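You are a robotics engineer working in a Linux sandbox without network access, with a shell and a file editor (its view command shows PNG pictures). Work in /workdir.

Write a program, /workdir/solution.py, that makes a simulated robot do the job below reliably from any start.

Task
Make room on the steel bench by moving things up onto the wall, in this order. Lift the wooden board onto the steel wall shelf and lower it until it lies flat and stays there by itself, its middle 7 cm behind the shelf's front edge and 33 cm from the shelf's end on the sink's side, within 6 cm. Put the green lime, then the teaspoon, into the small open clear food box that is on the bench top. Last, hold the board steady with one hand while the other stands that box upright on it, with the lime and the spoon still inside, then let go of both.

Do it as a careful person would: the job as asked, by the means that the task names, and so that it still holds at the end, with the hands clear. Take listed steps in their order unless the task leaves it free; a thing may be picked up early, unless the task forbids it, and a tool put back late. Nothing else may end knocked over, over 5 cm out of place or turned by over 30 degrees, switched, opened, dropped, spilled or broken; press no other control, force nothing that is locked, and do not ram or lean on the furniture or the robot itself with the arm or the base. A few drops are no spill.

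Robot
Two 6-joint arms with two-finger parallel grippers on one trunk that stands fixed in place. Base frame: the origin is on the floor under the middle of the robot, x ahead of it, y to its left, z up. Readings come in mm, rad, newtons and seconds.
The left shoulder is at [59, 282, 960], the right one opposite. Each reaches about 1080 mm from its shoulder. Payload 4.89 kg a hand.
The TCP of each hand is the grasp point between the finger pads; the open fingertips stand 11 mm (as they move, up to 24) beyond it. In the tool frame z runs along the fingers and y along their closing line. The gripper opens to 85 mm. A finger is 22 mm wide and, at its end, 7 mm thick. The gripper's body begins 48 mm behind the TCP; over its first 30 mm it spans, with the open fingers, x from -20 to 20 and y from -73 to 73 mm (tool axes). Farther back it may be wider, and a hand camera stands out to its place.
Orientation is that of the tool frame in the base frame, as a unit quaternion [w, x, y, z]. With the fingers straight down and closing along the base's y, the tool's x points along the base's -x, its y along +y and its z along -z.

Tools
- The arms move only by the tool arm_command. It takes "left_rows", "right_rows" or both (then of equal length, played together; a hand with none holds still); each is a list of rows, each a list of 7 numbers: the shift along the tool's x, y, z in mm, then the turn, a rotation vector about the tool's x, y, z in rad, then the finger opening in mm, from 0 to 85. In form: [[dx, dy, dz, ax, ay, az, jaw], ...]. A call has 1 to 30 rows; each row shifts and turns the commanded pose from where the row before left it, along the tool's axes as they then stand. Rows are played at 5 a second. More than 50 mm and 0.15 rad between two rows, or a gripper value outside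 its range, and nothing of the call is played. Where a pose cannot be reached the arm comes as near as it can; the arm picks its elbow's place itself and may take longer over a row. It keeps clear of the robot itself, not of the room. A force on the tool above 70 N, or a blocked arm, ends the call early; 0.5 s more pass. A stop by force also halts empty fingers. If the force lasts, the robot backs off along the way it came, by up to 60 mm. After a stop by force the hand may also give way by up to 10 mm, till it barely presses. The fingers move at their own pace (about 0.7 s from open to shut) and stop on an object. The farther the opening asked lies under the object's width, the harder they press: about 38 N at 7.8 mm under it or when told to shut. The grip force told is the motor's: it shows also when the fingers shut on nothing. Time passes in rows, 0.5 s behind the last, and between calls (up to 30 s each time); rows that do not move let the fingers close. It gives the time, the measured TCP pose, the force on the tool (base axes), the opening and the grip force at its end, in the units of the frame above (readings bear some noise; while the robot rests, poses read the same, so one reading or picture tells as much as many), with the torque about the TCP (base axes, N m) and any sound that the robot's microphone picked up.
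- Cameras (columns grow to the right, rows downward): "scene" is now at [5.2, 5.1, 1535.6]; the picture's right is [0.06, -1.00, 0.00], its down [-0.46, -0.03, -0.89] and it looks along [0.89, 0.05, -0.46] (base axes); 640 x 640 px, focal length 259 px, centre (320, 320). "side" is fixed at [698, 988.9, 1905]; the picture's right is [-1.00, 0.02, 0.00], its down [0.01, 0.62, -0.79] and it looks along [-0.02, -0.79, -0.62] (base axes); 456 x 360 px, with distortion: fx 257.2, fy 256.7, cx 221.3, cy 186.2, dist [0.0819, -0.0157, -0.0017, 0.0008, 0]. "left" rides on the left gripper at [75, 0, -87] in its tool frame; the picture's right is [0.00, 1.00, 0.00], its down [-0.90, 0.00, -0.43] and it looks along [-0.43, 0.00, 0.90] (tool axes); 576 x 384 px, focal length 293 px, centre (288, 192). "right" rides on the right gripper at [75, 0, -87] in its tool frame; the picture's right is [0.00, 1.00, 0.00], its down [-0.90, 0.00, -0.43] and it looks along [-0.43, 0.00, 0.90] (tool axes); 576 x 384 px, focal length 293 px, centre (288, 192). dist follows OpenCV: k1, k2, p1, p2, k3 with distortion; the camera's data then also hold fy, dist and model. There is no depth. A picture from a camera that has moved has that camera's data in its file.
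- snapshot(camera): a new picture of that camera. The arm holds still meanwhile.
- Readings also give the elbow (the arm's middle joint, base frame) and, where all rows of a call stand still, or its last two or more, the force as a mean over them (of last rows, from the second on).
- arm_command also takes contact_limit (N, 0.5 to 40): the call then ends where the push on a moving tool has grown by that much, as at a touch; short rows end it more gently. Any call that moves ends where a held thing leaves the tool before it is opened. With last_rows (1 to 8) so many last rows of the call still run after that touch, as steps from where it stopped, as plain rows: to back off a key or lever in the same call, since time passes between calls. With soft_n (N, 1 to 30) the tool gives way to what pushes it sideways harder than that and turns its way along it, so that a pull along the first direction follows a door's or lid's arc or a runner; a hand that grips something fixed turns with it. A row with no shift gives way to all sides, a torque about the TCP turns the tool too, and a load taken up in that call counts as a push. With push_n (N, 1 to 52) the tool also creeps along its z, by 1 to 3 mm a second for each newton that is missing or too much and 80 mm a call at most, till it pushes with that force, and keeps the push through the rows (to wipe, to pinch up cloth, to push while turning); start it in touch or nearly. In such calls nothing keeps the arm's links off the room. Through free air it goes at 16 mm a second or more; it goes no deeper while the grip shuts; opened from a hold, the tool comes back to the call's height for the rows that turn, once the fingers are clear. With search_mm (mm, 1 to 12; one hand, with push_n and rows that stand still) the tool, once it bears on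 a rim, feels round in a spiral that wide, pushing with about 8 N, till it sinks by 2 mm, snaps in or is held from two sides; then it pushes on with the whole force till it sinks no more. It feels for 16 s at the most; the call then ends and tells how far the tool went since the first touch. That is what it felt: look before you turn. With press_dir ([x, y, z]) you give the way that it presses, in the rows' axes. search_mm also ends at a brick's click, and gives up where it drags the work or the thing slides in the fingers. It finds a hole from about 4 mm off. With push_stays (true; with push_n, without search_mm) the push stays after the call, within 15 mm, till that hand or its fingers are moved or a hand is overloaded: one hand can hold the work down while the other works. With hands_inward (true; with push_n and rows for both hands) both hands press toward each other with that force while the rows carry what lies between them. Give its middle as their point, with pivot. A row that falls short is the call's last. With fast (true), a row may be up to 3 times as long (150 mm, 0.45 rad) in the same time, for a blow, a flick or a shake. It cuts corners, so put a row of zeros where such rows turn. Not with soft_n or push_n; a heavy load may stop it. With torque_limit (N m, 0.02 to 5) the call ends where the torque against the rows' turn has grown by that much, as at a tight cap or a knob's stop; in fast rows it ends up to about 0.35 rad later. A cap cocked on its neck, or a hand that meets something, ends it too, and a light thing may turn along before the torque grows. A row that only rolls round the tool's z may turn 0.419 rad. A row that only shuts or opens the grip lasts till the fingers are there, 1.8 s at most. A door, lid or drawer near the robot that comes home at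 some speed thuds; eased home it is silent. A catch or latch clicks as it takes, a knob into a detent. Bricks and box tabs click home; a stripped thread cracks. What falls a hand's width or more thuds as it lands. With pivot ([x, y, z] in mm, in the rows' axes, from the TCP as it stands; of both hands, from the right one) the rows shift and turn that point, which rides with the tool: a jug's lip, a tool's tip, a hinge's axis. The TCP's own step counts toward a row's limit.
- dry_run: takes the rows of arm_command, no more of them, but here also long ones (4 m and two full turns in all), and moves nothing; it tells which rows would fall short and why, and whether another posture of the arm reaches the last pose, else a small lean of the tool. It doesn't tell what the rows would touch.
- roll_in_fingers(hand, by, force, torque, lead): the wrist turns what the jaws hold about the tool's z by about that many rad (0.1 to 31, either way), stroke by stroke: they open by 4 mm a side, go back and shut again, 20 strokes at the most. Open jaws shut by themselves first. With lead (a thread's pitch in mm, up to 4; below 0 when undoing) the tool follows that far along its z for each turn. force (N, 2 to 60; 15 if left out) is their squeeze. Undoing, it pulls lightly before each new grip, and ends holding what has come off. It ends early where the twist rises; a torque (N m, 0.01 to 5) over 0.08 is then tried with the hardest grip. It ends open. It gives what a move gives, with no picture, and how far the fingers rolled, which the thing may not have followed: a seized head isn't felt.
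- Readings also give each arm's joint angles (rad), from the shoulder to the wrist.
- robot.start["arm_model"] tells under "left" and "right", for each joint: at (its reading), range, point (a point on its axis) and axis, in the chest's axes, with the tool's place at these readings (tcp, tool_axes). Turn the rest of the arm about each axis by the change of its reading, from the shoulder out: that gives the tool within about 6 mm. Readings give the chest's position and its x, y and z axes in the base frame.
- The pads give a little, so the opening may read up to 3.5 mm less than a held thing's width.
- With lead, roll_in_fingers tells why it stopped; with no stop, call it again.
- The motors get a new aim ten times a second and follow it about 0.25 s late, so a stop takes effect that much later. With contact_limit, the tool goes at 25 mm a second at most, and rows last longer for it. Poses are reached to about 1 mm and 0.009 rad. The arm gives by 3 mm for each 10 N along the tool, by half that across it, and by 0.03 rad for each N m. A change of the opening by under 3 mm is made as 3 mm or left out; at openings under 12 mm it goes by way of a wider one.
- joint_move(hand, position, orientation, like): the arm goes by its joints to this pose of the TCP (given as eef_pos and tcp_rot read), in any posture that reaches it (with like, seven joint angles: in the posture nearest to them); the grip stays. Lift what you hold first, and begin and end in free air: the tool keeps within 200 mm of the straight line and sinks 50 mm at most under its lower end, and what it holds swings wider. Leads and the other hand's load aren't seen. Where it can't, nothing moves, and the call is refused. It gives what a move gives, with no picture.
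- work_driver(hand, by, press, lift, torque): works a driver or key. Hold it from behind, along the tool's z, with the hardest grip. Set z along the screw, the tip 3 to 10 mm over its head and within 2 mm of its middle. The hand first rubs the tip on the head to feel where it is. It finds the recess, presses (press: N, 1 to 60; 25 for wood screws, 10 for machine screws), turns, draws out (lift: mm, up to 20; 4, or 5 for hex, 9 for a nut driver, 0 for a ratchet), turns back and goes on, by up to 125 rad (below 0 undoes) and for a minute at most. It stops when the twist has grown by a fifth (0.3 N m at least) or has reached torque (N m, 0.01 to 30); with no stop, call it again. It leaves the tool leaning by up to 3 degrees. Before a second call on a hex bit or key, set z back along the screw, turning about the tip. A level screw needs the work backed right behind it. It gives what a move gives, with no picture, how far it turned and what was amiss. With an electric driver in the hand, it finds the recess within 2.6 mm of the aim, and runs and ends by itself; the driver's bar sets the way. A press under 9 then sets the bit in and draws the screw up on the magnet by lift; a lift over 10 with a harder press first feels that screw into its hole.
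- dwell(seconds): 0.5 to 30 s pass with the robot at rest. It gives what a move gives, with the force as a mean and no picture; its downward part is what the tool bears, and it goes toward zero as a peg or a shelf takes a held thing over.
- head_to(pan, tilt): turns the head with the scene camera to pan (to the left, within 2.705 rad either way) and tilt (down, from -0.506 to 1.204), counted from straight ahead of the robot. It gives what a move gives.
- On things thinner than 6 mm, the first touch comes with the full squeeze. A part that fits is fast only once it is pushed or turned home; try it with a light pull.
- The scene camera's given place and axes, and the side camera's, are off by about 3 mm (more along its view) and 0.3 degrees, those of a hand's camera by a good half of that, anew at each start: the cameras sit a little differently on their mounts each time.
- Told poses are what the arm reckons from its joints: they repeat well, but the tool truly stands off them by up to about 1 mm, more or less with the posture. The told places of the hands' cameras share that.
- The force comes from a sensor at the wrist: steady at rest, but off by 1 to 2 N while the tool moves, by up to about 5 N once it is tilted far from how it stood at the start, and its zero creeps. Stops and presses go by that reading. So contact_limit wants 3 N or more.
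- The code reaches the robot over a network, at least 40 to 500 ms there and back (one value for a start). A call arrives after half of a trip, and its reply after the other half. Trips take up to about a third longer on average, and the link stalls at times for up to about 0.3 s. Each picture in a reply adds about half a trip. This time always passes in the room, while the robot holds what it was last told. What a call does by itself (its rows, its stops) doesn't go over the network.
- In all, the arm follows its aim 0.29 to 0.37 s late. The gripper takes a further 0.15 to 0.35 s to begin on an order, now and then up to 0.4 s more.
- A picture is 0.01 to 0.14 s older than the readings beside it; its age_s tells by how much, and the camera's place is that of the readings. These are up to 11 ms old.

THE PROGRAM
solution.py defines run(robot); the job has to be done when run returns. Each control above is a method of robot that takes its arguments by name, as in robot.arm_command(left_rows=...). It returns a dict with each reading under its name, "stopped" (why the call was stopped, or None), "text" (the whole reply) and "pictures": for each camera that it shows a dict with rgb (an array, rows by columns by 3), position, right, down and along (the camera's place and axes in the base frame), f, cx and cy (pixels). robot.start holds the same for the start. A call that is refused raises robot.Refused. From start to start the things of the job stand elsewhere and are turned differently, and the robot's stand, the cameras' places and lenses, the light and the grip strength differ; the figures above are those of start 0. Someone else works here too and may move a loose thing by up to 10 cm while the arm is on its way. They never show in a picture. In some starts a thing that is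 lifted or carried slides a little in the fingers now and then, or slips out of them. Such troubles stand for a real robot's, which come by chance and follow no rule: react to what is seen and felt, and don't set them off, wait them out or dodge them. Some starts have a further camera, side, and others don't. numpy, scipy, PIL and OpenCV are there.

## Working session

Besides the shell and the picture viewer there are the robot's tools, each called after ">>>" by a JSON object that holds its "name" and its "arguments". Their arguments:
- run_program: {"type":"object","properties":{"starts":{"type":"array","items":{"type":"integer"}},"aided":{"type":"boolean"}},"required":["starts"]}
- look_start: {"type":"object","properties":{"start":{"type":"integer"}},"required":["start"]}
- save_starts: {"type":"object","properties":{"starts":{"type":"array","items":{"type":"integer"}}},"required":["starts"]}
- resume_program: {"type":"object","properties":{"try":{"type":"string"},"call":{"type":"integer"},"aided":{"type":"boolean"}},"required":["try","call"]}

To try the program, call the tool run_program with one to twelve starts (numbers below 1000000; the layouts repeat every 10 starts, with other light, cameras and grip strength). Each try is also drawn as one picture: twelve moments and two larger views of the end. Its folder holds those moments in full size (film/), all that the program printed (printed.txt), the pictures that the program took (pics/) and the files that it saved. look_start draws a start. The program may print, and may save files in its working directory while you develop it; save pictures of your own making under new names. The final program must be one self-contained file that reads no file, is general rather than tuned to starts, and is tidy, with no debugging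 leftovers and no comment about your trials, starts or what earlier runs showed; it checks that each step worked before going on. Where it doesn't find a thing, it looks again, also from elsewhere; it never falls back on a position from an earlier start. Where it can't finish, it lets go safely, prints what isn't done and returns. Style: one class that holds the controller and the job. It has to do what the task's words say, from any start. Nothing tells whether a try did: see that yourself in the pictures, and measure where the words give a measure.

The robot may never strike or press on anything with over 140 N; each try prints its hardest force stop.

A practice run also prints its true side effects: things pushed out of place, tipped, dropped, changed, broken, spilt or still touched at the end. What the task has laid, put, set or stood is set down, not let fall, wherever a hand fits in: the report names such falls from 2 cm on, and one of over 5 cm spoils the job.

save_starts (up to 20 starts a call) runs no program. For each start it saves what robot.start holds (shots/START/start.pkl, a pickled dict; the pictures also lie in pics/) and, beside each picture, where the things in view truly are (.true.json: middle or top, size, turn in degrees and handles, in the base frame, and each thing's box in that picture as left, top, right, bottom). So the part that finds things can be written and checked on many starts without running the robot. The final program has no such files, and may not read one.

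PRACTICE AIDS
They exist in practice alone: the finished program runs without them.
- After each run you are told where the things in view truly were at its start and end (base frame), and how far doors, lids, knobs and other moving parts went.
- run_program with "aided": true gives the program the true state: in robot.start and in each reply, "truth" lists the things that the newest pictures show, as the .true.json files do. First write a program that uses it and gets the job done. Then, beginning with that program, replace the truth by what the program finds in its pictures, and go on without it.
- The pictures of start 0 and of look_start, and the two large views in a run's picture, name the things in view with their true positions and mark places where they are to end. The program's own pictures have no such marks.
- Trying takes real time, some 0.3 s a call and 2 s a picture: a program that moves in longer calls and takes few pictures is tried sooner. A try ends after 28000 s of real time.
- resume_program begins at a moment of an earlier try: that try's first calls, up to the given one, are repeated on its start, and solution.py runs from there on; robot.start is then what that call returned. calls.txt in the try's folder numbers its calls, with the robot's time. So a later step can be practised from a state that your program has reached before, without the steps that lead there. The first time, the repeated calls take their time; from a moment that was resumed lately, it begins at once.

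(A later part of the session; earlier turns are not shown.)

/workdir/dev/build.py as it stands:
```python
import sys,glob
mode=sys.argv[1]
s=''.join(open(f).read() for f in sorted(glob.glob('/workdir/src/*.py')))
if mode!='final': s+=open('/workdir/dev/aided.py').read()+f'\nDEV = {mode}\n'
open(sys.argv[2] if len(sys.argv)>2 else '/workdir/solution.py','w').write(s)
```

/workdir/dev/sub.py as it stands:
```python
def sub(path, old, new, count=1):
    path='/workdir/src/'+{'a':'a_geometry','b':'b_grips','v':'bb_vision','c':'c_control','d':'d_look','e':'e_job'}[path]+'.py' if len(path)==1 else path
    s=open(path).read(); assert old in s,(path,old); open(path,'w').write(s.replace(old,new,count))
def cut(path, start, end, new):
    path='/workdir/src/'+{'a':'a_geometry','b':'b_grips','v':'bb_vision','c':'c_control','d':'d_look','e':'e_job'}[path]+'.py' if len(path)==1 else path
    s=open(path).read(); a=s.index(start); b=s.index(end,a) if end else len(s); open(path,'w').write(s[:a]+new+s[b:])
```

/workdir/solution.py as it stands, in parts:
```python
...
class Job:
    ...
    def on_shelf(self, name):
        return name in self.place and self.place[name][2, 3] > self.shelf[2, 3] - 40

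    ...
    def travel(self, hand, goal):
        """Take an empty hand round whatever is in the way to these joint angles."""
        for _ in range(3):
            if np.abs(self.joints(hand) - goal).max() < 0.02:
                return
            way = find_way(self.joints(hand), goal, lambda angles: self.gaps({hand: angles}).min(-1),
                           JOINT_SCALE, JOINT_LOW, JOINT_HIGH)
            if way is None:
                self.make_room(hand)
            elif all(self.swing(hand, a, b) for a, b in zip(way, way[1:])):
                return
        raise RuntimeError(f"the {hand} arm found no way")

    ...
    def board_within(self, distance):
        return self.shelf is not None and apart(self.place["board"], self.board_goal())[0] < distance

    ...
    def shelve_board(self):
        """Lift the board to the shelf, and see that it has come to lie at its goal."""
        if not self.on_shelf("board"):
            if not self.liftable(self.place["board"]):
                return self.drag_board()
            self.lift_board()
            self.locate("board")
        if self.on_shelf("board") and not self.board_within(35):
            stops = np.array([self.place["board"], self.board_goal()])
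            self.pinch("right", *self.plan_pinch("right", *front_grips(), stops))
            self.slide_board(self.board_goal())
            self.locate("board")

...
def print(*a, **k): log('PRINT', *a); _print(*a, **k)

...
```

```bash
cd /workdir; python - <<'E'
exec(open('dev/sub.py').read())
sub('e','''        if self.on_shelf("board") and not self.board_within(35):
            stops =''','''        for _ in range(3):
            if self.board_within(35) or not self.on_shelf("board"):
                return
            stops =''')
E
python dev/build.py final; grep -n "start [0-9]\|trial\|truth\|open(\|pickle\|log(\|TODO" solution.py | grep -v "np.log" ; python - <<'E'
import ast
t=ast.parse(open('/workdir/solution.py').read())
print([n.name for n in t.body if isinstance(n,ast.ClassDef)], len(open('/workdir/solution.py').readlines()))
E
grep -n -A22 "def lifting_place" solution.py; grep -n -A16 "def shelve_board" solution.py; tail -32 solution.py; cp solution.py /tmp/final_024.py; dev/fakes
```

```text
['Job'] 1502
1293:    def lifting_place(self):
1294-        """A free place close by where the board stands out over the bench's edge and both hands can get at it."""
1295-        y = state_of(inv(self.bench) @ self.place["board"])[1] + np.array(sorted(range(180, -181, -30), key=abs))
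1296-        spots = self.bench @ shift(BOARD[0] / 2 - BENCH[0] / 2 - OVERHANG, y)
1297-        spots = [spot for spot in spots
1298-                 if self.room_among_things("board", between(self.place["board"], spot, (0.5, 1))).min() > 5
1299-                 and thing_distance("board", carried(inv(spot), [ARM_BASE]) * (1, 1, 0))[0] > SHOULDER]
1300-        for self.aside, spot in itertools.product(ASIDE, spots):
1301-            if self.liftable(spot) and self.liftable(shift(y=-8) @ spot):
1302-                return spot
1303-        raise RuntimeError("there is no place from which the board could be lifted")
1304-
1305-    def drag_board(self):
1306-        """Drag the board by the fingertips to where it can be lifted."""
1307-        goal = self.lifting_place()
1308-        hand = self.touch_board(goal)
1309-        self.glide(hand, goal @ inv(self.place["board"]) @ self.aim[hand], 5, push_n=25)
1310-        self.glide(hand, ABOVE @ self.aim[hand])
1311-        self.place["board"] = goal
1312-        self.locate("board")
1313-
1314-    def lift_board(self):
1315-        """One hand tips the board up so that the other can get under its side; both lift it to the shelf."""
1355:    def shelve_board(self):
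1356-        """Lift the board to the shelf, and see that it has come to lie at its goal."""
1357-        if not self.on_shelf("board"):
1358-            if not self.liftable(self.place["board"]):
1359-                return self.drag_board()
1360-            self.lift_board()
1361-            self.locate("board")
1362-        for _ in range(3):
1363-            if self.board_within(35) or not self.on_shelf("board"):
1364-                return
1365-            stops = np.array([self.place["board"], self.board_goal()])
1366-            self.pinch("right", *self.plan_pinch("right", *front_grips(), stops))
1367-            self.slide_board(self.board_goal())
1368-            self.locate("board")
1369-
1370-    # ------------------------------------------------------------ the lime, the spoon and the box
1371-
                 ("lay the board in its place on the shelf", self.shelve_board, self.board_within(52)),
                 ("put the lime into the box", partial(self.put_in_box, "lime"), "lime" in self.contents),
                 ("put the teaspoon into the box", partial(self.put_in_box, "spoon"), "spoon" in self.contents),
                 ("stand the box on the board", self.stand_box, self.on_shelf("box")))
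        return [(words, step) for words, step, done in steps if not done]

    def run(self):
        faults, in_doubt = (RuntimeError, ValueError, self.robot.Refused), False
        for _ in range(ROUNDS):
            try:
                if in_doubt:
                    self.let_go()
                    if self.surveyed:
                        self.take_stock()
                    in_doubt = False
                if not self.steps_left():
                    break
                self.steps_left()[0][1]()
            except faults as mishap:
                print(f"Mishap: {mishap}.")
                self.mishaps, in_doubt = self.mishaps + 1, True
        try:
            self.let_go()
            self.rest(*HANDS)
        except faults as mishap:
            print(f"The arms are not back at rest: {mishap}.")
        left = [words for words, _ in self.steps_left()]
        print("Not done: " + "; ".join(left) + "." if left else "Not confirmed." if in_doubt else "Done.")


def run(robot):
    Job(robot).run()
Done.
0 ok clock 537.5 cpu 52.6 takes 3 mishaps 0 views 28 jumps 0 missed 0
Done.
1 ok clock 543.6 cpu 50.3 takes 3 mishaps 0 views 28 jumps 0 missed 0
Done.
2 ok clock 742.5 cpu 91.1 takes 4 mishaps 0 views 32 jumps 0 missed 0
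Done.
3 ok clock 677.2 cpu 58.3 takes 4 mishaps 0 views 30 jumps 0 missed 0
Done.
4 ok clock 633.4 cpu 61.7 takes 4 mishaps 0 views 30 jumps 0 missed 0
Done.
5 ok clock 645.6 cpu 66.1 takes 4 mishaps 0 views 30 jumps 0 missed 0
Done.
6 ok clock 671.5 cpu 51.8 takes 4 mishaps 0 views 30 jumps 0 missed 0
Done.
7 ok clock 677.9 cpu 70.4 takes 4 mishaps 0 views 30 jumps 0 missed 0
Done.
8 ok clock 653.4 cpu 56.1 takes 4 mishaps 0 views 30 jumps 0 missed 0
Done.
9 ok clock 684.1 cpu 49.4 takes 4 mishaps 0 views 30 jumps 0 missed 0
```

>>> {"name": "run_program", "arguments": {"starts": [200,201,202,203,204,205,206,207,208,209], "aided": false}}

```text
start 200: the program ran to its end; ended at 887 s after 265 calls; force stops 0; side effects: none; picture: runs/024_start200/film.png
truly, at the start (base frame, mm): wooden board middle [660.0, -167.0, 911.0], turned 180.0 degrees; wall shelf top top [996.0, 20.0, 1410.0], turned -90.0 degrees; lime middle [663.0, -390.0, 923.0], turned -137.0 degrees; food box middle [675.0, 69.0, 930.0], turned -30.0 degrees; teaspoon middle [651.0, 523.0, 907.0], turned -11.0 degrees; board top [660.0, -167.0, 922.0], turned 180.0 degrees; blender speed dial middle [805.0, 470.0, 985.0], turned to 0.0 degrees (shut 0.0, open 120.0); blender lid middle [898.0, 470.0, 1262.0], turned -90.0 degrees; blender jug middle [898.0, 445.0, 1153.0], turned -90.0 degrees
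truly, at the end (base frame, mm): wooden board middle [919.0, -138.0, 1421.0], turned -178.0 degrees; wall shelf top top [996.0, 20.0, 1410.0], turned -90.0 degrees; lime middle [815.0, -185.0, 1459.0], turned 116.0 degrees; food box middle [837.0, -179.0, 1462.0], turned -155.0 degrees; teaspoon middle [844.0, -177.0, 1469.0], turned 38.0 degrees; board top [919.0, -138.0, 1432.0], turned -178.0 degrees
truly, parts that move: blender speed dial turns from 0 (shut) to 120 (open) degrees: 0 at the start, 0 to 0 on the way, 0 at the end; blender drive turns from 0 (shut) to 180 (open) degrees: -0 at the start, -0 to -0 on the way, -0 at the end
Done.

start 201: the program ran to its end; ended at 754 s after 215 calls; force stops 0; side effects: none; picture: runs/024_start201/film.png
truly, at the start (base frame, mm): wooden board middle [410.0, -117.0, 911.0], turned 180.0 degrees; wall shelf top top [746.0, 70.0, 1410.0], turned -90.0 degrees; lime middle [407.0, -376.0, 923.0], turned -113.0 degrees; food box middle [470.0, 118.0, 930.0], turned 136.0 degrees; teaspoon middle [421.0, 521.0, 907.0], turned -24.0 degrees; board top [410.0, -117.0, 922.0], turned 180.0 degrees; blender lid middle [648.0, 520.0, 1262.0], turned -90.0 degrees; blender jug middle [648.0, 495.0, 1153.0], turned -90.0 degrees; chilli jar middle [698.0, 260.0, 1460.0], turned -69.0 degrees; paprika jar middle [698.0, 330.0, 1460.0], turned -76.0 degrees; pestle middle [675.0, 174.0, 994.0], turned -94.0 degrees; oregano jar middle [698.0, 400.0, 1460.0], turned -83.0 degrees; blender drive middle [648.0, 520.0, 1046.0], turned to -0.0 degrees (shut 0.0, open 180.0); lid middle [698.0, 260.0, 1504.0], turned -69.0 degrees; lid middle [698.0, 330.0, 1504.0], turned -76.0 degrees; blender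 speed dial middle [555.0, 520.0, 985.0], turned to 0.0 degrees (shut 0.0, open 120.0)
truly, at the end (base frame, mm): wooden board middle [668.0, -102.0, 1421.0], turned 180.0 degrees; wall shelf top top [746.0, 70.0, 1410.0], turned -90.0 degrees; lime middle [608.0, -106.0, 1459.0], turned -107.0 degrees; food box middle [630.0, -116.0, 1462.0], turned 158.0 degrees; teaspoon middle [638.0, -114.0, 1470.0], turned -23.0 degrees; board top [668.0, -102.0, 1432.0], turned 180.0 degrees; blender lid middle [648.0, 520.0, 1262.0], turned -90.0 degrees; blender jug middle [648.0, 495.0, 1153.0], turned -90.0 degrees; blender speed dial middle [555.0, 520.0, 985.0], turned to 0.0 degrees (shut 0.0, open 120.0); blender middle [648.0, 520.0, 975.0], turned -90.0 degrees; cumin jar middle [698.0, 470.0, 1460.0], turned -90.0 degrees; oregano jar middle [698.0, 400.0, 1460.0], turned -83.0 degrees; lid middle [698.0, 470.0, 1504.0], turned -90.0 degrees; paprika jar middle [698.0, 330.0, 1460.0], turned -76.0 degrees; lid middle [698.0, 400.0, 1504.0], turned -83.0 degrees
truly, parts that move: blender drive turns from 0 (shut) to 180 (open) degrees: -0 at the start, -0 to -0 on the way, -0 at the end; blender speed dial turns from 0 (shut) to 120 (open) degrees: 0 at the start, 0 to 0 on the way, 0 at the end
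Done.

start 202: the program ran to its end; ended at 1023 s after 309 calls; force stops 0; side effects: none; picture: runs/024_start202/film.png
truly, at the start (base frame, mm): wooden board middle [360.0, -117.0, 911.0], turned 180.0 degrees; wall shelf top top [696.0, 70.0, 1410.0], turned -90.0 degrees; lime middle [547.0, -421.0, 923.0], turned -88.0 degrees; food box middle [332.0, 157.0, 930.0], turned 75.0 degrees; teaspoon middle [406.0, 460.0, 907.0], turned -75.0 degrees; board top [360.0, -117.0, 922.0], turned 180.0 degrees; blender lid middle [598.0, 520.0, 1262.0], turned -90.0 degrees; blender jug middle [598.0, 495.0, 1153.0], turned -90.0 degrees; chilli jar middle [648.0, 260.0, 1460.0], turned -69.0 degrees; paprika jar middle [648.0, 330.0, 1460.0], turned -76.0 degrees; pestle middle [625.0, 174.0, 994.0], turned -94.0 degrees; blender speed dial middle [505.0, 520.0, 985.0], turned to 0.0 degrees (shut 0.0, open 120.0); oregano jar middle [648.0, 400.0, 1460.0], turned -83.0 degrees; lid middle [648.0, 260.0, 1504.0], turned -69.0 degrees; lid middle [648.0, 330.0, 1504.0], turned -76.0 degrees; mortar middle [622.0, 140.0, 945.0], turned -120.0 degrees
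truly, at the end (base frame, mm): wooden board middle [622.0, -100.0, 1421.0], turned -179.0 degrees; wall shelf top top [696.0, 70.0, 1410.0], turned -90.0 degrees; lime middle [563.0, -105.0, 1459.0], turned 53.0 degrees; food box middle [583.0, -114.0, 1462.0], turned 156.0 degrees; teaspoon middle [587.0, -121.0, 1470.0], turned -30.0 degrees; board top [622.0, -100.0, 1432.0], turned -179.0 degrees; blender lid middle [598.0, 520.0, 1262.0], turned -90.0 degrees; blender jug middle [598.0, 495.0, 1153.0], turned -90.0 degrees; blender speed dial middle [505.0, 520.0, 985.0], turned to 0.0 degrees (shut 0.0, open 120.0); blender middle [598.0, 520.0, 975.0], turned -90.0 degrees; cumin jar middle [648.0, 470.0, 1460.0], turned -90.0 degrees; oregano jar middle [648.0, 400.0, 1460.0], turned -83.0 degrees; lid middle [648.0, 470.0, 1504.0], turned -90.0 degrees; paprika jar middle [648.0, 330.0, 1460.0], turned -76.0 degrees; lid middle [648.0, 400.0, 1504.0], turned -83.0 degrees; lid middle [648.0, 330.0, 1504.0], turned -76.0 degrees
truly, parts that move: blender speed dial turns from 0 (shut) to 120 (open) degrees: 0 at the start, 0 to 0 on the way, 0 at the end; blender drive turns from 0 (shut) to 180 (open) degrees: -0 at the start, -0 to -0 on the way, -0 at the end
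Done.

start 203: the program ran to its end; ended at 876 s after 270 calls; force stops 0; side effects: none; picture: runs/024_start203/film.png
truly, at the start (base frame, mm): wooden board middle [410.0, -67.0, 911.0], turned 180.0 degrees; wall shelf top top [746.0, 120.0, 1410.0], turned -90.0 degrees; lime middle [386.0, -347.0, 923.0], turned -73.0 degrees; food box middle [339.0, 427.0, 930.0], turned -80.0 degrees; teaspoon middle [508.0, 358.0, 907.0], turned 81.0 degrees; board top [410.0, -67.0, 922.0], turned 180.0 degrees; chilli jar middle [698.0, 310.0, 1460.0], turned -69.0 degrees; pestle middle [675.0, 224.0, 994.0], turned -94.0 degrees; paprika jar middle [698.0, 380.0, 1460.0], turned -76.0 degrees; blender lid middle [648.0, 570.0, 1262.0], turned -90.0 degrees; blender jug middle [648.0, 545.0, 1153.0], turned -90.0 degrees; lid middle [698.0, 310.0, 1504.0], turned -69.0 degrees; oregano jar middle [698.0, 450.0, 1460.0], turned -83.0 degrees; mortar middle [672.0, 190.0, 945.0], turned -120.0 degrees; lid middle [698.0, 380.0, 1504.0], turned -76.0 degrees; blender drive middle [648.0, 570.0, 1046.0], turned to -0.0 degrees (shut 0.0, open 180.0)
truly, at the end (base frame, mm): wooden board middle [668.0, -46.0, 1421.0], turned -179.0 degrees; wall shelf top top [746.0, 120.0, 1410.0], turned -90.0 degrees; lime middle [618.0, -58.0, 1459.0], turned 51.0 degrees; food box middle [636.0, -64.0, 1462.0], turned -22.0 degrees; teaspoon middle [636.0, -82.0, 1465.0], turned -5.0 degrees; board top [668.0, -46.0, 1432.0], turned -179.0 degrees; blender lid middle [648.0, 570.0, 1262.0], turned -90.0 degrees; blender jug middle [648.0, 545.0, 1153.0], turned -90.0 degrees; blender speed dial middle [555.0, 570.0, 985.0], turned to 0.0 degrees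 (shut 0.0, open 120.0); cumin jar middle [698.0, 520.0, 1460.0], turned -90.0 degrees; blender middle [648.0, 570.0, 975.0], turned -90.0 degrees; oregano jar middle [698.0, 450.0, 1460.0], turned -83.0 degrees; paprika jar middle [698.0, 380.0, 1460.0], turned -76.0 degrees; lid middle [698.0, 520.0, 1504.0], turned -90.0 degrees; lid middle [698.0, 450.0, 1504.0], turned -83.0 degrees
truly, parts that move: blender drive turns from 0 (shut) to 180 (open) degrees: -0 at the start, -0 to -0 on the way, -0 at the end; blender speed dial turns from 0 (shut) to 120 (open) degrees: 0 at the start, 0 to 0 on the way, 0 at the end
Done.

start 204: the program ran to its end; ended at 917 s after 268 calls; force stops 0; side effects: none; picture: runs/024_start204/film.png
truly, at the start (base frame, mm): wooden board middle [410.0, -117.0, 911.0], turned 180.0 degrees; wall shelf top top [746.0, 70.0, 1410.0], turned -90.0 degrees; lime middle [560.0, -446.0, 923.0], turned -57.0 degrees; food box middle [557.0, 372.0, 930.0], turned -177.0 degrees; teaspoon middle [481.0, 157.0, 907.0], turned -129.0 degrees; board top [410.0, -117.0, 922.0], turned 180.0 degrees; blender lid middle [648.0, 520.0, 1262.0], turned -90.0 degrees; blender jug middle [648.0, 495.0, 1153.0], turned -90.0 degrees; chilli jar middle [698.0, 260.0, 1460.0], turned -69.0 degrees; paprika jar middle [698.0, 330.0, 1460.0], turned -76.0 degrees; pestle middle [675.0, 174.0, 994.0], turned -94.0 degrees; oregano jar middle [698.0, 400.0, 1460.0], turned -83.0 degrees; blender drive middle [648.0, 520.0, 1046.0], turned to -0.0 degrees (shut 0.0, open 180.0); lid middle [698.0, 260.0, 1504.0], turned -69.0 degrees; lid middle [698.0, 330.0, 1504.0], turned -76.0 degrees; blender speed dial middle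 [555.0, 520.0, 985.0], turned to 0.0 degrees (shut 0.0, open 120.0)
truly, at the end (base frame, mm): wooden board middle [668.0, -98.0, 1421.0], turned -180.0 degrees; wall shelf top top [746.0, 70.0, 1410.0], turned -90.0 degrees; lime middle [613.0, -104.0, 1459.0], turned 64.0 degrees; food box middle [635.0, -114.0, 1462.0], turned 158.0 degrees; teaspoon middle [636.0, -116.0, 1471.0], turned -29.0 degrees; board top [668.0, -98.0, 1432.0], turned -180.0 degrees; blender lid middle [648.0, 520.0, 1262.0], turned -90.0 degrees; blender jug middle [648.0, 495.0, 1153.0], turned -90.0 degrees; blender speed dial middle [555.0, 520.0, 985.0], turned to 0.0 degrees (shut 0.0, open 120.0); blender middle [648.0, 520.0, 975.0], turned -90.0 degrees; cumin jar middle [698.0, 470.0, 1460.0], turned -90.0 degrees; oregano jar middle [698.0, 400.0, 1460.0], turned -83.0 degrees; lid middle [698.0, 470.0, 1504.0], turned -90.0 degrees; paprika jar middle [698.0, 330.0, 1460.0], turned -76.0 degrees; lid middle [698.0, 400.0, 1504.0], turned -83.0 degrees
truly, parts that move: blender drive turns from 0 (shut) to 180 (open) degrees: -0 at the start, -0 to -0 on the way, -0 at the end; blender speed dial turns from 0 (shut) to 120 (open) degrees: 0 at the start, 0 to 0 on the way, 0 at the end
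Done.

start 205: the program ran to its end; ended at 958 s after 290 calls; force stops 0; side effects: none; picture: runs/024_start205/film.png
truly, at the start (base frame, mm): wooden board middle [410.0, -117.0, 911.0], turned 180.0 degrees; wall shelf top top [746.0, 70.0, 1410.0], turned -90.0 degrees; lime middle [331.0, -505.0, 923.0], turned 79.0 degrees; food box middle [464.0, 240.0, 930.0], turned 16.0 degrees; teaspoon middle [646.0, 355.0, 907.0], turned 35.0 degrees; board top [410.0, -117.0, 922.0], turned 180.0 degrees; blender lid middle [648.0, 520.0, 1262.0], turned -90.0 degrees; blender jug middle [648.0, 495.0, 1153.0], turned -90.0 degrees; chilli jar middle [698.0, 260.0, 1460.0], turned -69.0 degrees; paprika jar middle [698.0, 330.0, 1460.0], turned -76.0 degrees; pestle middle [675.0, 174.0, 994.0], turned -94.0 degrees; oregano jar middle [698.0, 400.0, 1460.0], turned -83.0 degrees; blender drive middle [648.0, 520.0, 1046.0], turned to -0.0 degrees (shut 0.0, open 180.0); lid middle [698.0, 260.0, 1504.0], turned -69.0 degrees; lid middle [698.0, 330.0, 1504.0], turned -76.0 degrees; blender speed dial middle [555.0, 520.0, 985.0], turned to 0.0 degrees (shut 0.0, open 120.0)
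truly, at the end (base frame, mm): wooden board middle [673.0, -100.0, 1421.0], turned -179.0 degrees; wall shelf top top [746.0, 70.0, 1410.0], turned -90.0 degrees; lime middle [612.0, -97.0, 1459.0], turned -134.0 degrees; food box middle [636.0, -113.0, 1462.0], turned -22.0 degrees; teaspoon middle [644.0, -106.0, 1470.0], turned -18.0 degrees; board top [673.0, -100.0, 1432.0], turned -179.0 degrees; blender lid middle [648.0, 520.0, 1262.0], turned -90.0 degrees; blender jug middle [648.0, 495.0, 1153.0], turned -90.0 degrees; blender speed dial middle [555.0, 520.0, 985.0], turned to 0.0 degrees (shut 0.0, open 120.0); blender middle [648.0, 520.0, 975.0], turned -90.0 degrees; cumin jar middle [698.0, 470.0, 1460.0], turned -90.0 degrees; oregano jar middle [698.0, 400.0, 1460.0], turned -83.0 degrees; lid middle [698.0, 470.0, 1504.0], turned -90.0 degrees; paprika jar middle [698.0, 330.0, 1460.0], turned -76.0 degrees; lid middle [698.0, 400.0, 1504.0], turned -83.0 degrees
truly, parts that move: blender drive turns from 0 (shut) to 180 (open) degrees: -0 at the start, -0 to -0 on the way, -0 at the end; blender speed dial turns from 0 (shut) to 120 (open) degrees: 0 at the start, 0 to 0 on the way, 0 at the end
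Done.

start 206: the program ran to its end; ended at 894 s after 251 calls; force stops 0; side effects: none; picture: runs/024_start206/film.png
truly, at the start (base frame, mm): wooden board middle [510.0, -117.0, 911.0], turned 180.0 degrees; wall shelf top top [846.0, 70.0, 1410.0], turned -90.0 degrees; lime middle [498.0, -439.0, 923.0], turned 140.0 degrees; food box middle [475.0, 281.0, 930.0], turned 64.0 degrees; teaspoon middle [515.0, 486.0, 907.0], turned 11.0 degrees; board top [510.0, -117.0, 922.0], turned 180.0 degrees; blender lid middle [748.0, 520.0, 1262.0], turned -90.0 degrees; blender jug middle [748.0, 495.0, 1153.0], turned -90.0 degrees; chilli jar middle [798.0, 260.0, 1460.0], turned -69.0 degrees; paprika jar middle [798.0, 330.0, 1460.0], turned -76.0 degrees; blender speed dial middle [655.0, 520.0, 985.0], turned to 0.0 degrees (shut 0.0, open 120.0); pestle middle [775.0, 174.0, 994.0], turned -94.0 degrees; oregano jar middle [798.0, 400.0, 1460.0], turned -83.0 degrees; lid middle [798.0, 260.0, 1504.0], turned -69.0 degrees; lid middle [798.0, 330.0, 1504.0], turned -76.0 degrees; cumin jar middle [798.0, 470.0, 1460.0], turned -90.0 degrees
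truly, at the end (base frame, mm): wooden board middle [766.0, -101.0, 1421.0], turned -179.0 degrees; wall shelf top top [846.0, 70.0, 1410.0], turned -90.0 degrees; lime middle [707.0, -118.0, 1459.0], turned -93.0 degrees; food box middle [732.0, -116.0, 1462.0], turned -179.0 degrees; teaspoon middle [733.0, -116.0, 1471.0], turned -1.0 degrees; board top [766.0, -101.0, 1432.0], turned -179.0 degrees; blender lid middle [748.0, 520.0, 1262.0], turned -90.0 degrees; blender speed dial middle [655.0, 520.0, 985.0], turned to 0.0 degrees (shut 0.0, open 120.0); blender jug middle [748.0, 495.0, 1153.0], turned -90.0 degrees
truly, parts that move: blender speed dial turns from 0 (shut) to 120 (open) degrees: 0 at the start, 0 to 0 on the way, 0 at the end; blender drive turns from 0 (shut) to 180 (open) degrees: -0 at the start, -0 to -0 on the way, -0 at the end
Done.

start 207: the program ran to its end; ended at 939 s after 277 calls; force stops 0; side effects: none; picture: runs/024_start207/film.png
truly, at the start (base frame, mm): wooden board middle [410.0, -117.0, 911.0], turned 180.0 degrees; wall shelf top top [746.0, 70.0, 1410.0], turned -90.0 degrees; lime middle [566.0, -315.0, 923.0], turned -45.0 degrees; food box middle [476.0, 176.0, 930.0], turned 179.0 degrees; teaspoon middle [490.0, 471.0, 907.0], turned -135.0 degrees; board top [410.0, -117.0, 922.0], turned 180.0 degrees; blender lid middle [648.0, 520.0, 1262.0], turned -90.0 degrees; blender jug middle [648.0, 495.0, 1153.0], turned -90.0 degrees; chilli jar middle [698.0, 260.0, 1460.0], turned -69.0 degrees; paprika jar middle [698.0, 330.0, 1460.0], turned -76.0 degrees; pestle middle [675.0, 174.0, 994.0], turned -94.0 degrees; oregano jar middle [698.0, 400.0, 1460.0], turned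 -83.0 degrees; blender drive middle [648.0, 520.0, 1046.0], turned to -0.0 degrees (shut 0.0, open 180.0); lid middle [698.0, 260.0, 1504.0], turned -69.0 degrees; lid middle [698.0, 330.0, 1504.0], turned -76.0 degrees; blender speed dial middle [555.0, 520.0, 985.0], turned to 0.0 degrees (shut 0.0, open 120.0)
truly, at the end (base frame, mm): wooden board middle [668.0, -102.0, 1421.0], turned 179.0 degrees; wall shelf top top [746.0, 70.0, 1410.0], turned -90.0 degrees; lime middle [608.0, -106.0, 1459.0], turned 63.0 degrees; food box middle [631.0, -116.0, 1462.0], turned 158.0 degrees; teaspoon middle [634.0, -118.0, 1471.0], turned -32.0 degrees; board top [668.0, -102.0, 1432.0], turned 179.0 degrees; blender lid middle [648.0, 520.0, 1262.0], turned -90.0 degrees; blender jug middle [648.0, 495.0, 1153.0], turned -90.0 degrees; blender speed dial middle [555.0, 520.0, 985.0], turned to 0.0 degrees (shut 0.0, open 120.0); blender middle [648.0, 520.0, 975.0], turned -90.0 degrees; cumin jar middle [698.0, 470.0, 1460.0], turned -90.0 degrees; oregano jar middle [698.0, 400.0, 1460.0], turned -83.0 degrees; lid middle [698.0, 470.0, 1504.0], turned -90.0 degrees; paprika jar middle [698.0, 330.0, 1460.0], turned -76.0 degrees; lid middle [698.0, 400.0, 1504.0], turned -83.0 degrees
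truly, parts that move: blender drive turns from 0 (shut) to 180 (open) degrees: -0 at the start, -0 to -0 on the way, -0 at the end; blender speed dial turns from 0 (shut) to 120 (open) degrees: 0 at the start, 0 to 0 on the way, 0 at the end
Done.

start 208: the program ran to its end; ended at 840 s after 253 calls; force stops 0; side effects: none; picture: runs/024_start208/film.png
truly, at the start (base frame, mm): wooden board middle [460.0, -117.0, 911.0], turned 180.0 degrees; wall shelf top top [796.0, 70.0, 1410.0], turned -90.0 degrees; lime middle [448.0, -447.0, 923.0], turned -2.0 degrees; food box middle [467.0, 367.0, 930.0], turned -146.0 degrees; teaspoon middle [693.0, 327.0, 907.0], turned 26.0 degrees; board top [460.0, -117.0, 922.0], turned 180.0 degrees; blender lid middle [698.0, 520.0, 1262.0], turned -90.0 degrees; blender jug middle [698.0, 495.0, 1153.0], turned -90.0 degrees; chilli jar middle [748.0, 260.0, 1460.0], turned -69.0 degrees; paprika jar middle [748.0, 330.0, 1460.0], turned -76.0 degrees; pestle middle [725.0, 174.0, 994.0], turned -94.0 degrees; oregano jar middle [748.0, 400.0, 1460.0], turned -83.0 degrees; blender drive middle [698.0, 520.0, 1046.0], turned to -0.0 degrees (shut 0.0, open 180.0); blender speed dial middle [605.0, 520.0, 985.0], turned to 0.0 degrees (shut 0.0, open 120.0); lid middle [748.0, 260.0, 1504.0], turned -69.0 degrees; lid middle [748.0, 330.0, 1504.0], turned -76.0 degrees
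truly, at the end (base frame, mm): wooden board middle [717.0, -91.0, 1421.0], turned -179.0 degrees; wall shelf top top [796.0, 70.0, 1410.0], turned -90.0 degrees; lime middle [657.0, -109.0, 1459.0], turned 97.0 degrees; food box middle [678.0, -110.0, 1462.0], turned -179.0 degrees; teaspoon middle [683.0, -112.0, 1471.0], turned 5.0 degrees; board top [717.0, -91.0, 1432.0], turned -179.0 degrees; blender lid middle [698.0, 520.0, 1262.0], turned -90.0 degrees; blender speed dial middle [605.0, 520.0, 985.0], turned to 0.0 degrees (shut 0.0, open 120.0); blender jug middle [698.0, 495.0, 1153.0], turned -90.0 degrees; blender middle [698.0, 520.0, 975.0], turned -90.0 degrees
truly, parts that move: blender drive turns from 0 (shut) to 180 (open) degrees: -0 at the start, -0 to -0 on the way, -0 at the end; blender speed dial turns from 0 (shut) to 120 (open) degrees: 0 at the start, 0 to 0 on the way, 0 at the end
Done.

start 209: the program ran to its end; ended at 792 s after 260 calls; force stops 0; side effects: none; picture: runs/024_start209/film.png
truly, at the start (base frame, mm): wooden board middle [610.0, -217.0, 911.0], turned 180.0 degrees; wall shelf top top [946.0, -30.0, 1410.0], turned -90.0 degrees; lime middle [856.0, -431.0, 923.0], turned 59.0 degrees; food box middle [626.0, 183.0, 930.0], turned 37.0 degrees; teaspoon middle [614.0, 433.0, 907.0], turned 53.0 degrees; board top [610.0, -217.0, 922.0], turned 180.0 degrees; blender lid middle [848.0, 420.0, 1262.0], turned -90.0 degrees; blender speed dial middle [755.0, 420.0, 985.0], turned to 0.0 degrees (shut 0.0, open 120.0); blender jug middle [848.0, 395.0, 1153.0], turned -90.0 degrees; blender drive middle [848.0, 420.0, 1046.0], turned to -0.0 degrees (shut 0.0, open 180.0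); blender middle [848.0, 420.0, 975.0], turned -90.0 degrees; oregano jar middle [898.0, 300.0, 1460.0], turned -83.0 degrees; paprika jar middle [898.0, 230.0, 1460.0], turned -76.0 degrees
truly, at the end (base frame, mm): wooden board middle [865.0, -189.0, 1421.0], turned -177.0 degrees; wall shelf top top [946.0, -30.0, 1410.0], turned -90.0 degrees; lime middle [805.0, -196.0, 1459.0], turned 80.0 degrees; food box middle [826.0, -205.0, 1462.0], turned -19.0 degrees; teaspoon middle [826.0, -206.0, 1472.0], turned -18.0 degrees; board top [865.0, -189.0, 1432.0], turned -177.0 degrees
truly, parts that move: blender speed dial turns from 0 (shut) to 120 (open) degrees: 0 at the start, 0 to 0 on the way, 0 at the end; blender drive turns from 0 (shut) to 180 (open) degrees: -0 at the start, -0 to -0 on the way, -0 at the end
Done.
```

```bash
cd /workdir; ls runs/024_start200 runs/024_start200/film | head -40; for s in $(seq 200 209); do echo "== $s: $(cat runs/024_start$s/printed.txt | tr '\n' ' ')"; done; head -5 runs/024_start202/calls.txt | cut -c1-220; grep -il "thud\|slip\|left the tool\|fell" runs/024_start2*/*.txt
python - <<'E'
import numpy as np
R={200:((996,20),(919,-138),(837,-179,-155),(815,-185),(844,-177)),201:((746,70),(668,-102),(630,-116,158),(608,-106),(638,-114)),
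202:((696,70),(622,-100),(583,-114,156),(563,-105),(587,-121)),203:((746,120),(668,-46),(636,-64,-22),(618,-58),(636,-82)),
204:((746,70),(668,-98),(635,-114,158),(613,-104),(636,-116)),205:((746,70),(673,-100),(636,-113,-22),(612,-97),(644,-106)),
206:((846,70),(766,-101),(732,-116,-179),(707,-118),(733,-116)),207:((746,70),(668,-102),(631,-116,158),(608,-106),(634,-118)),
208:((796,70),(717,-91),(678,-110,-179),(657,-109),(683,-112)),209:((946,-30),(865,-189),(826,-205,-19),(805,-196),(826,-206))}
for s,(sh,b,bx,l,sp) in R.items():
    goal=np.array([sh[0]-146+70,sh[1]-500+330]); a=np.radians(bx[2]); M=np.array([[np.cos(a),np.sin(a)],[-np.sin(a),np.cos(a)]])
    print(s,'board off goal %.0f mm'%np.linalg.norm(b-goal),'box on board',np.subtract(bx[:2],b),'lime in box',(M@np.subtract(l,bx[:2])).round(),'spoon in box',(M@np.subtract(sp,bx[:2])).round())
E
```

```text
runs/024_start200:
calls.txt
film
film.png
pics
printed.txt
solution.py

runs/024_start200/film:
00_0s.png
01_22s.png
02_57s.png
03_87s.png
04_141s.png
05_184s.png
06_277s.png
07_357s.png
08_505s.png
09_625s.png
10_824s.png
11_887s.png
== 200: Done. 
== 201: Done. 
== 202: Done. 
== 203: Done. 
== 204: Done. 
== 205: Done. 
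== 206: Done. 
== 207: Done. 
== 208: Done. 
== 209: Done. 
1 3.1 s arm_command
2 5.0 s arm_command
3 7.4 s arm_command
4 9.8 s arm_command
5 11.0 s head_to
200 board off goal 12 mm box on board [-82 -41] lime in box [22. -4.] spoon in box [-7.  1.]
201 board off goal 3 mm box on board [-38 -14] lime in box [24. -1.] spoon in box [-7. -5.]
202 board off goal 2 mm box on board [-39 -14] lime in box [22. -0.] spoon in box [-7.  5.]
203 board off goal 4 mm box on board [-32 -18] lime in box [-19.  -1.] spoon in box [  7. -17.]
204 board off goal 3 mm box on board [-33 -16] lime in box [24. -1.] spoon in box [-2.  1.]
205 board off goal 3 mm box on board [-37 -13] lime in box [-28.   6.] spoon in box [5. 9.]
206 board off goal 4 mm box on board [-34 -15] lime in box [25.  2.] spoon in box [-1.  0.]
207 board off goal 3 mm box on board [-37 -14] lime in box [25. -1.] spoon in box [-4.  1.]
208 board off goal 9 mm box on board [-39 -19] lime in box [21. -1.] spoon in box [-5.  2.]
209 board off goal 12 mm box on board [-39 -16] lime in box [-23.   2.] spoon in box [ 0. -1.]
```

View /workdir/runs/024_start202/film.png

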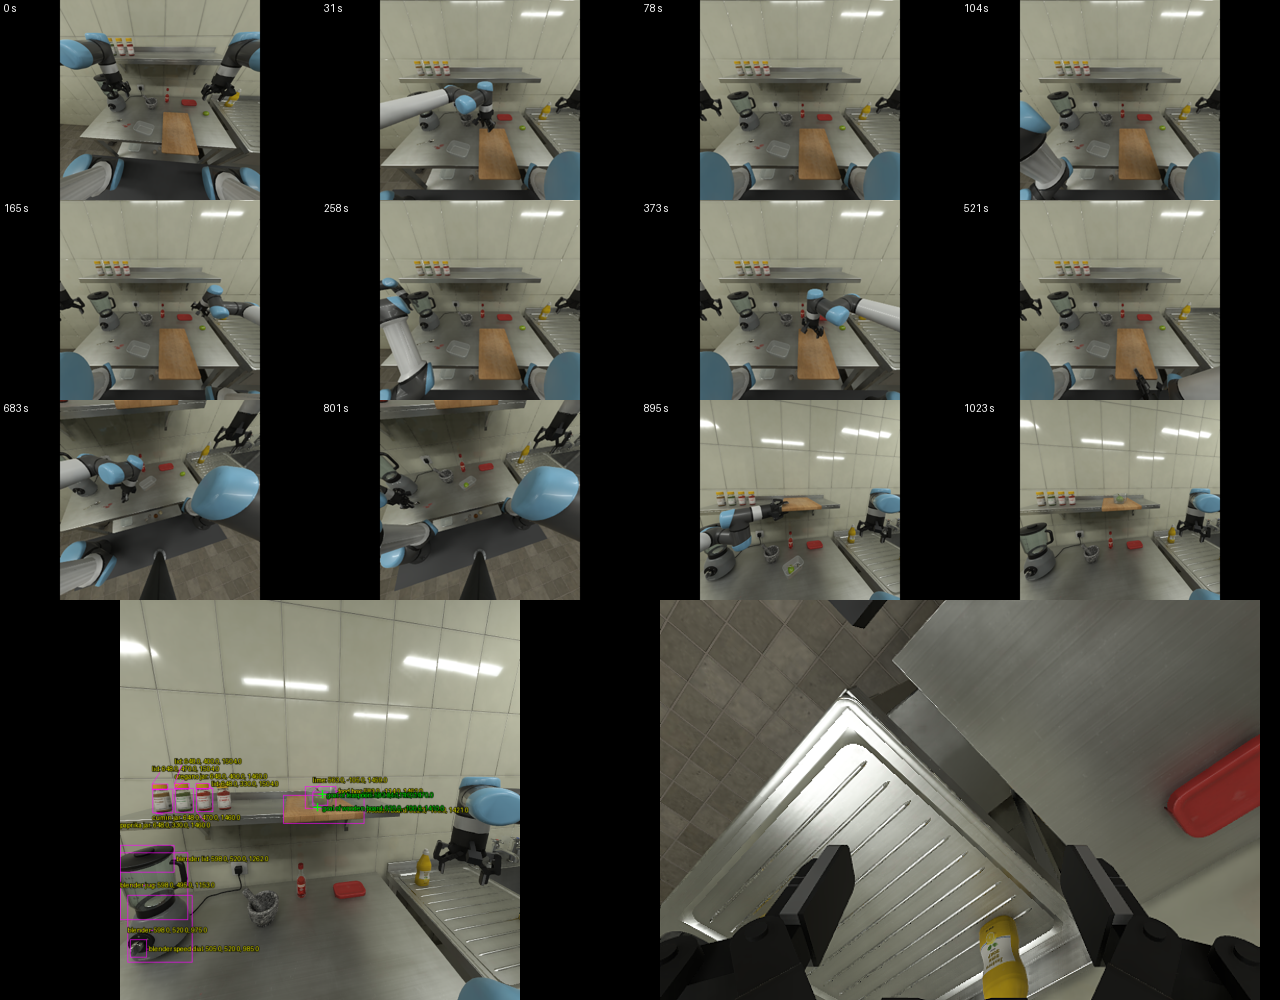

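```bash
cd /workdir; python - <<'E'
import glob,cv2,numpy as np
tiles=[]
for s in range(200,210):
    f=sorted(p for p in glob.glob(f'runs/024_start{s}/pics/*.png')+glob.glob(f'runs/024_start{s}/pics/*.jpg') if 'left' in p or 'right' in p)[-1]
    im=cv2.imread(f); im=cv2.resize(im,(432,288)); cv2.putText(im,str(s),(6,22),0,0.8,(0,255,255),2); tiles.append(im)
tiles+= [np.zeros_like(tiles[0])]*2
cv2.imwrite('/tmp/ends.png',np.vstack([np.hstack(tiles[i:i+3]) for i in range(0,12,3)]))
E
cmp solution.py runs/024_start200/solution.py && echo same
```

```text
same
```

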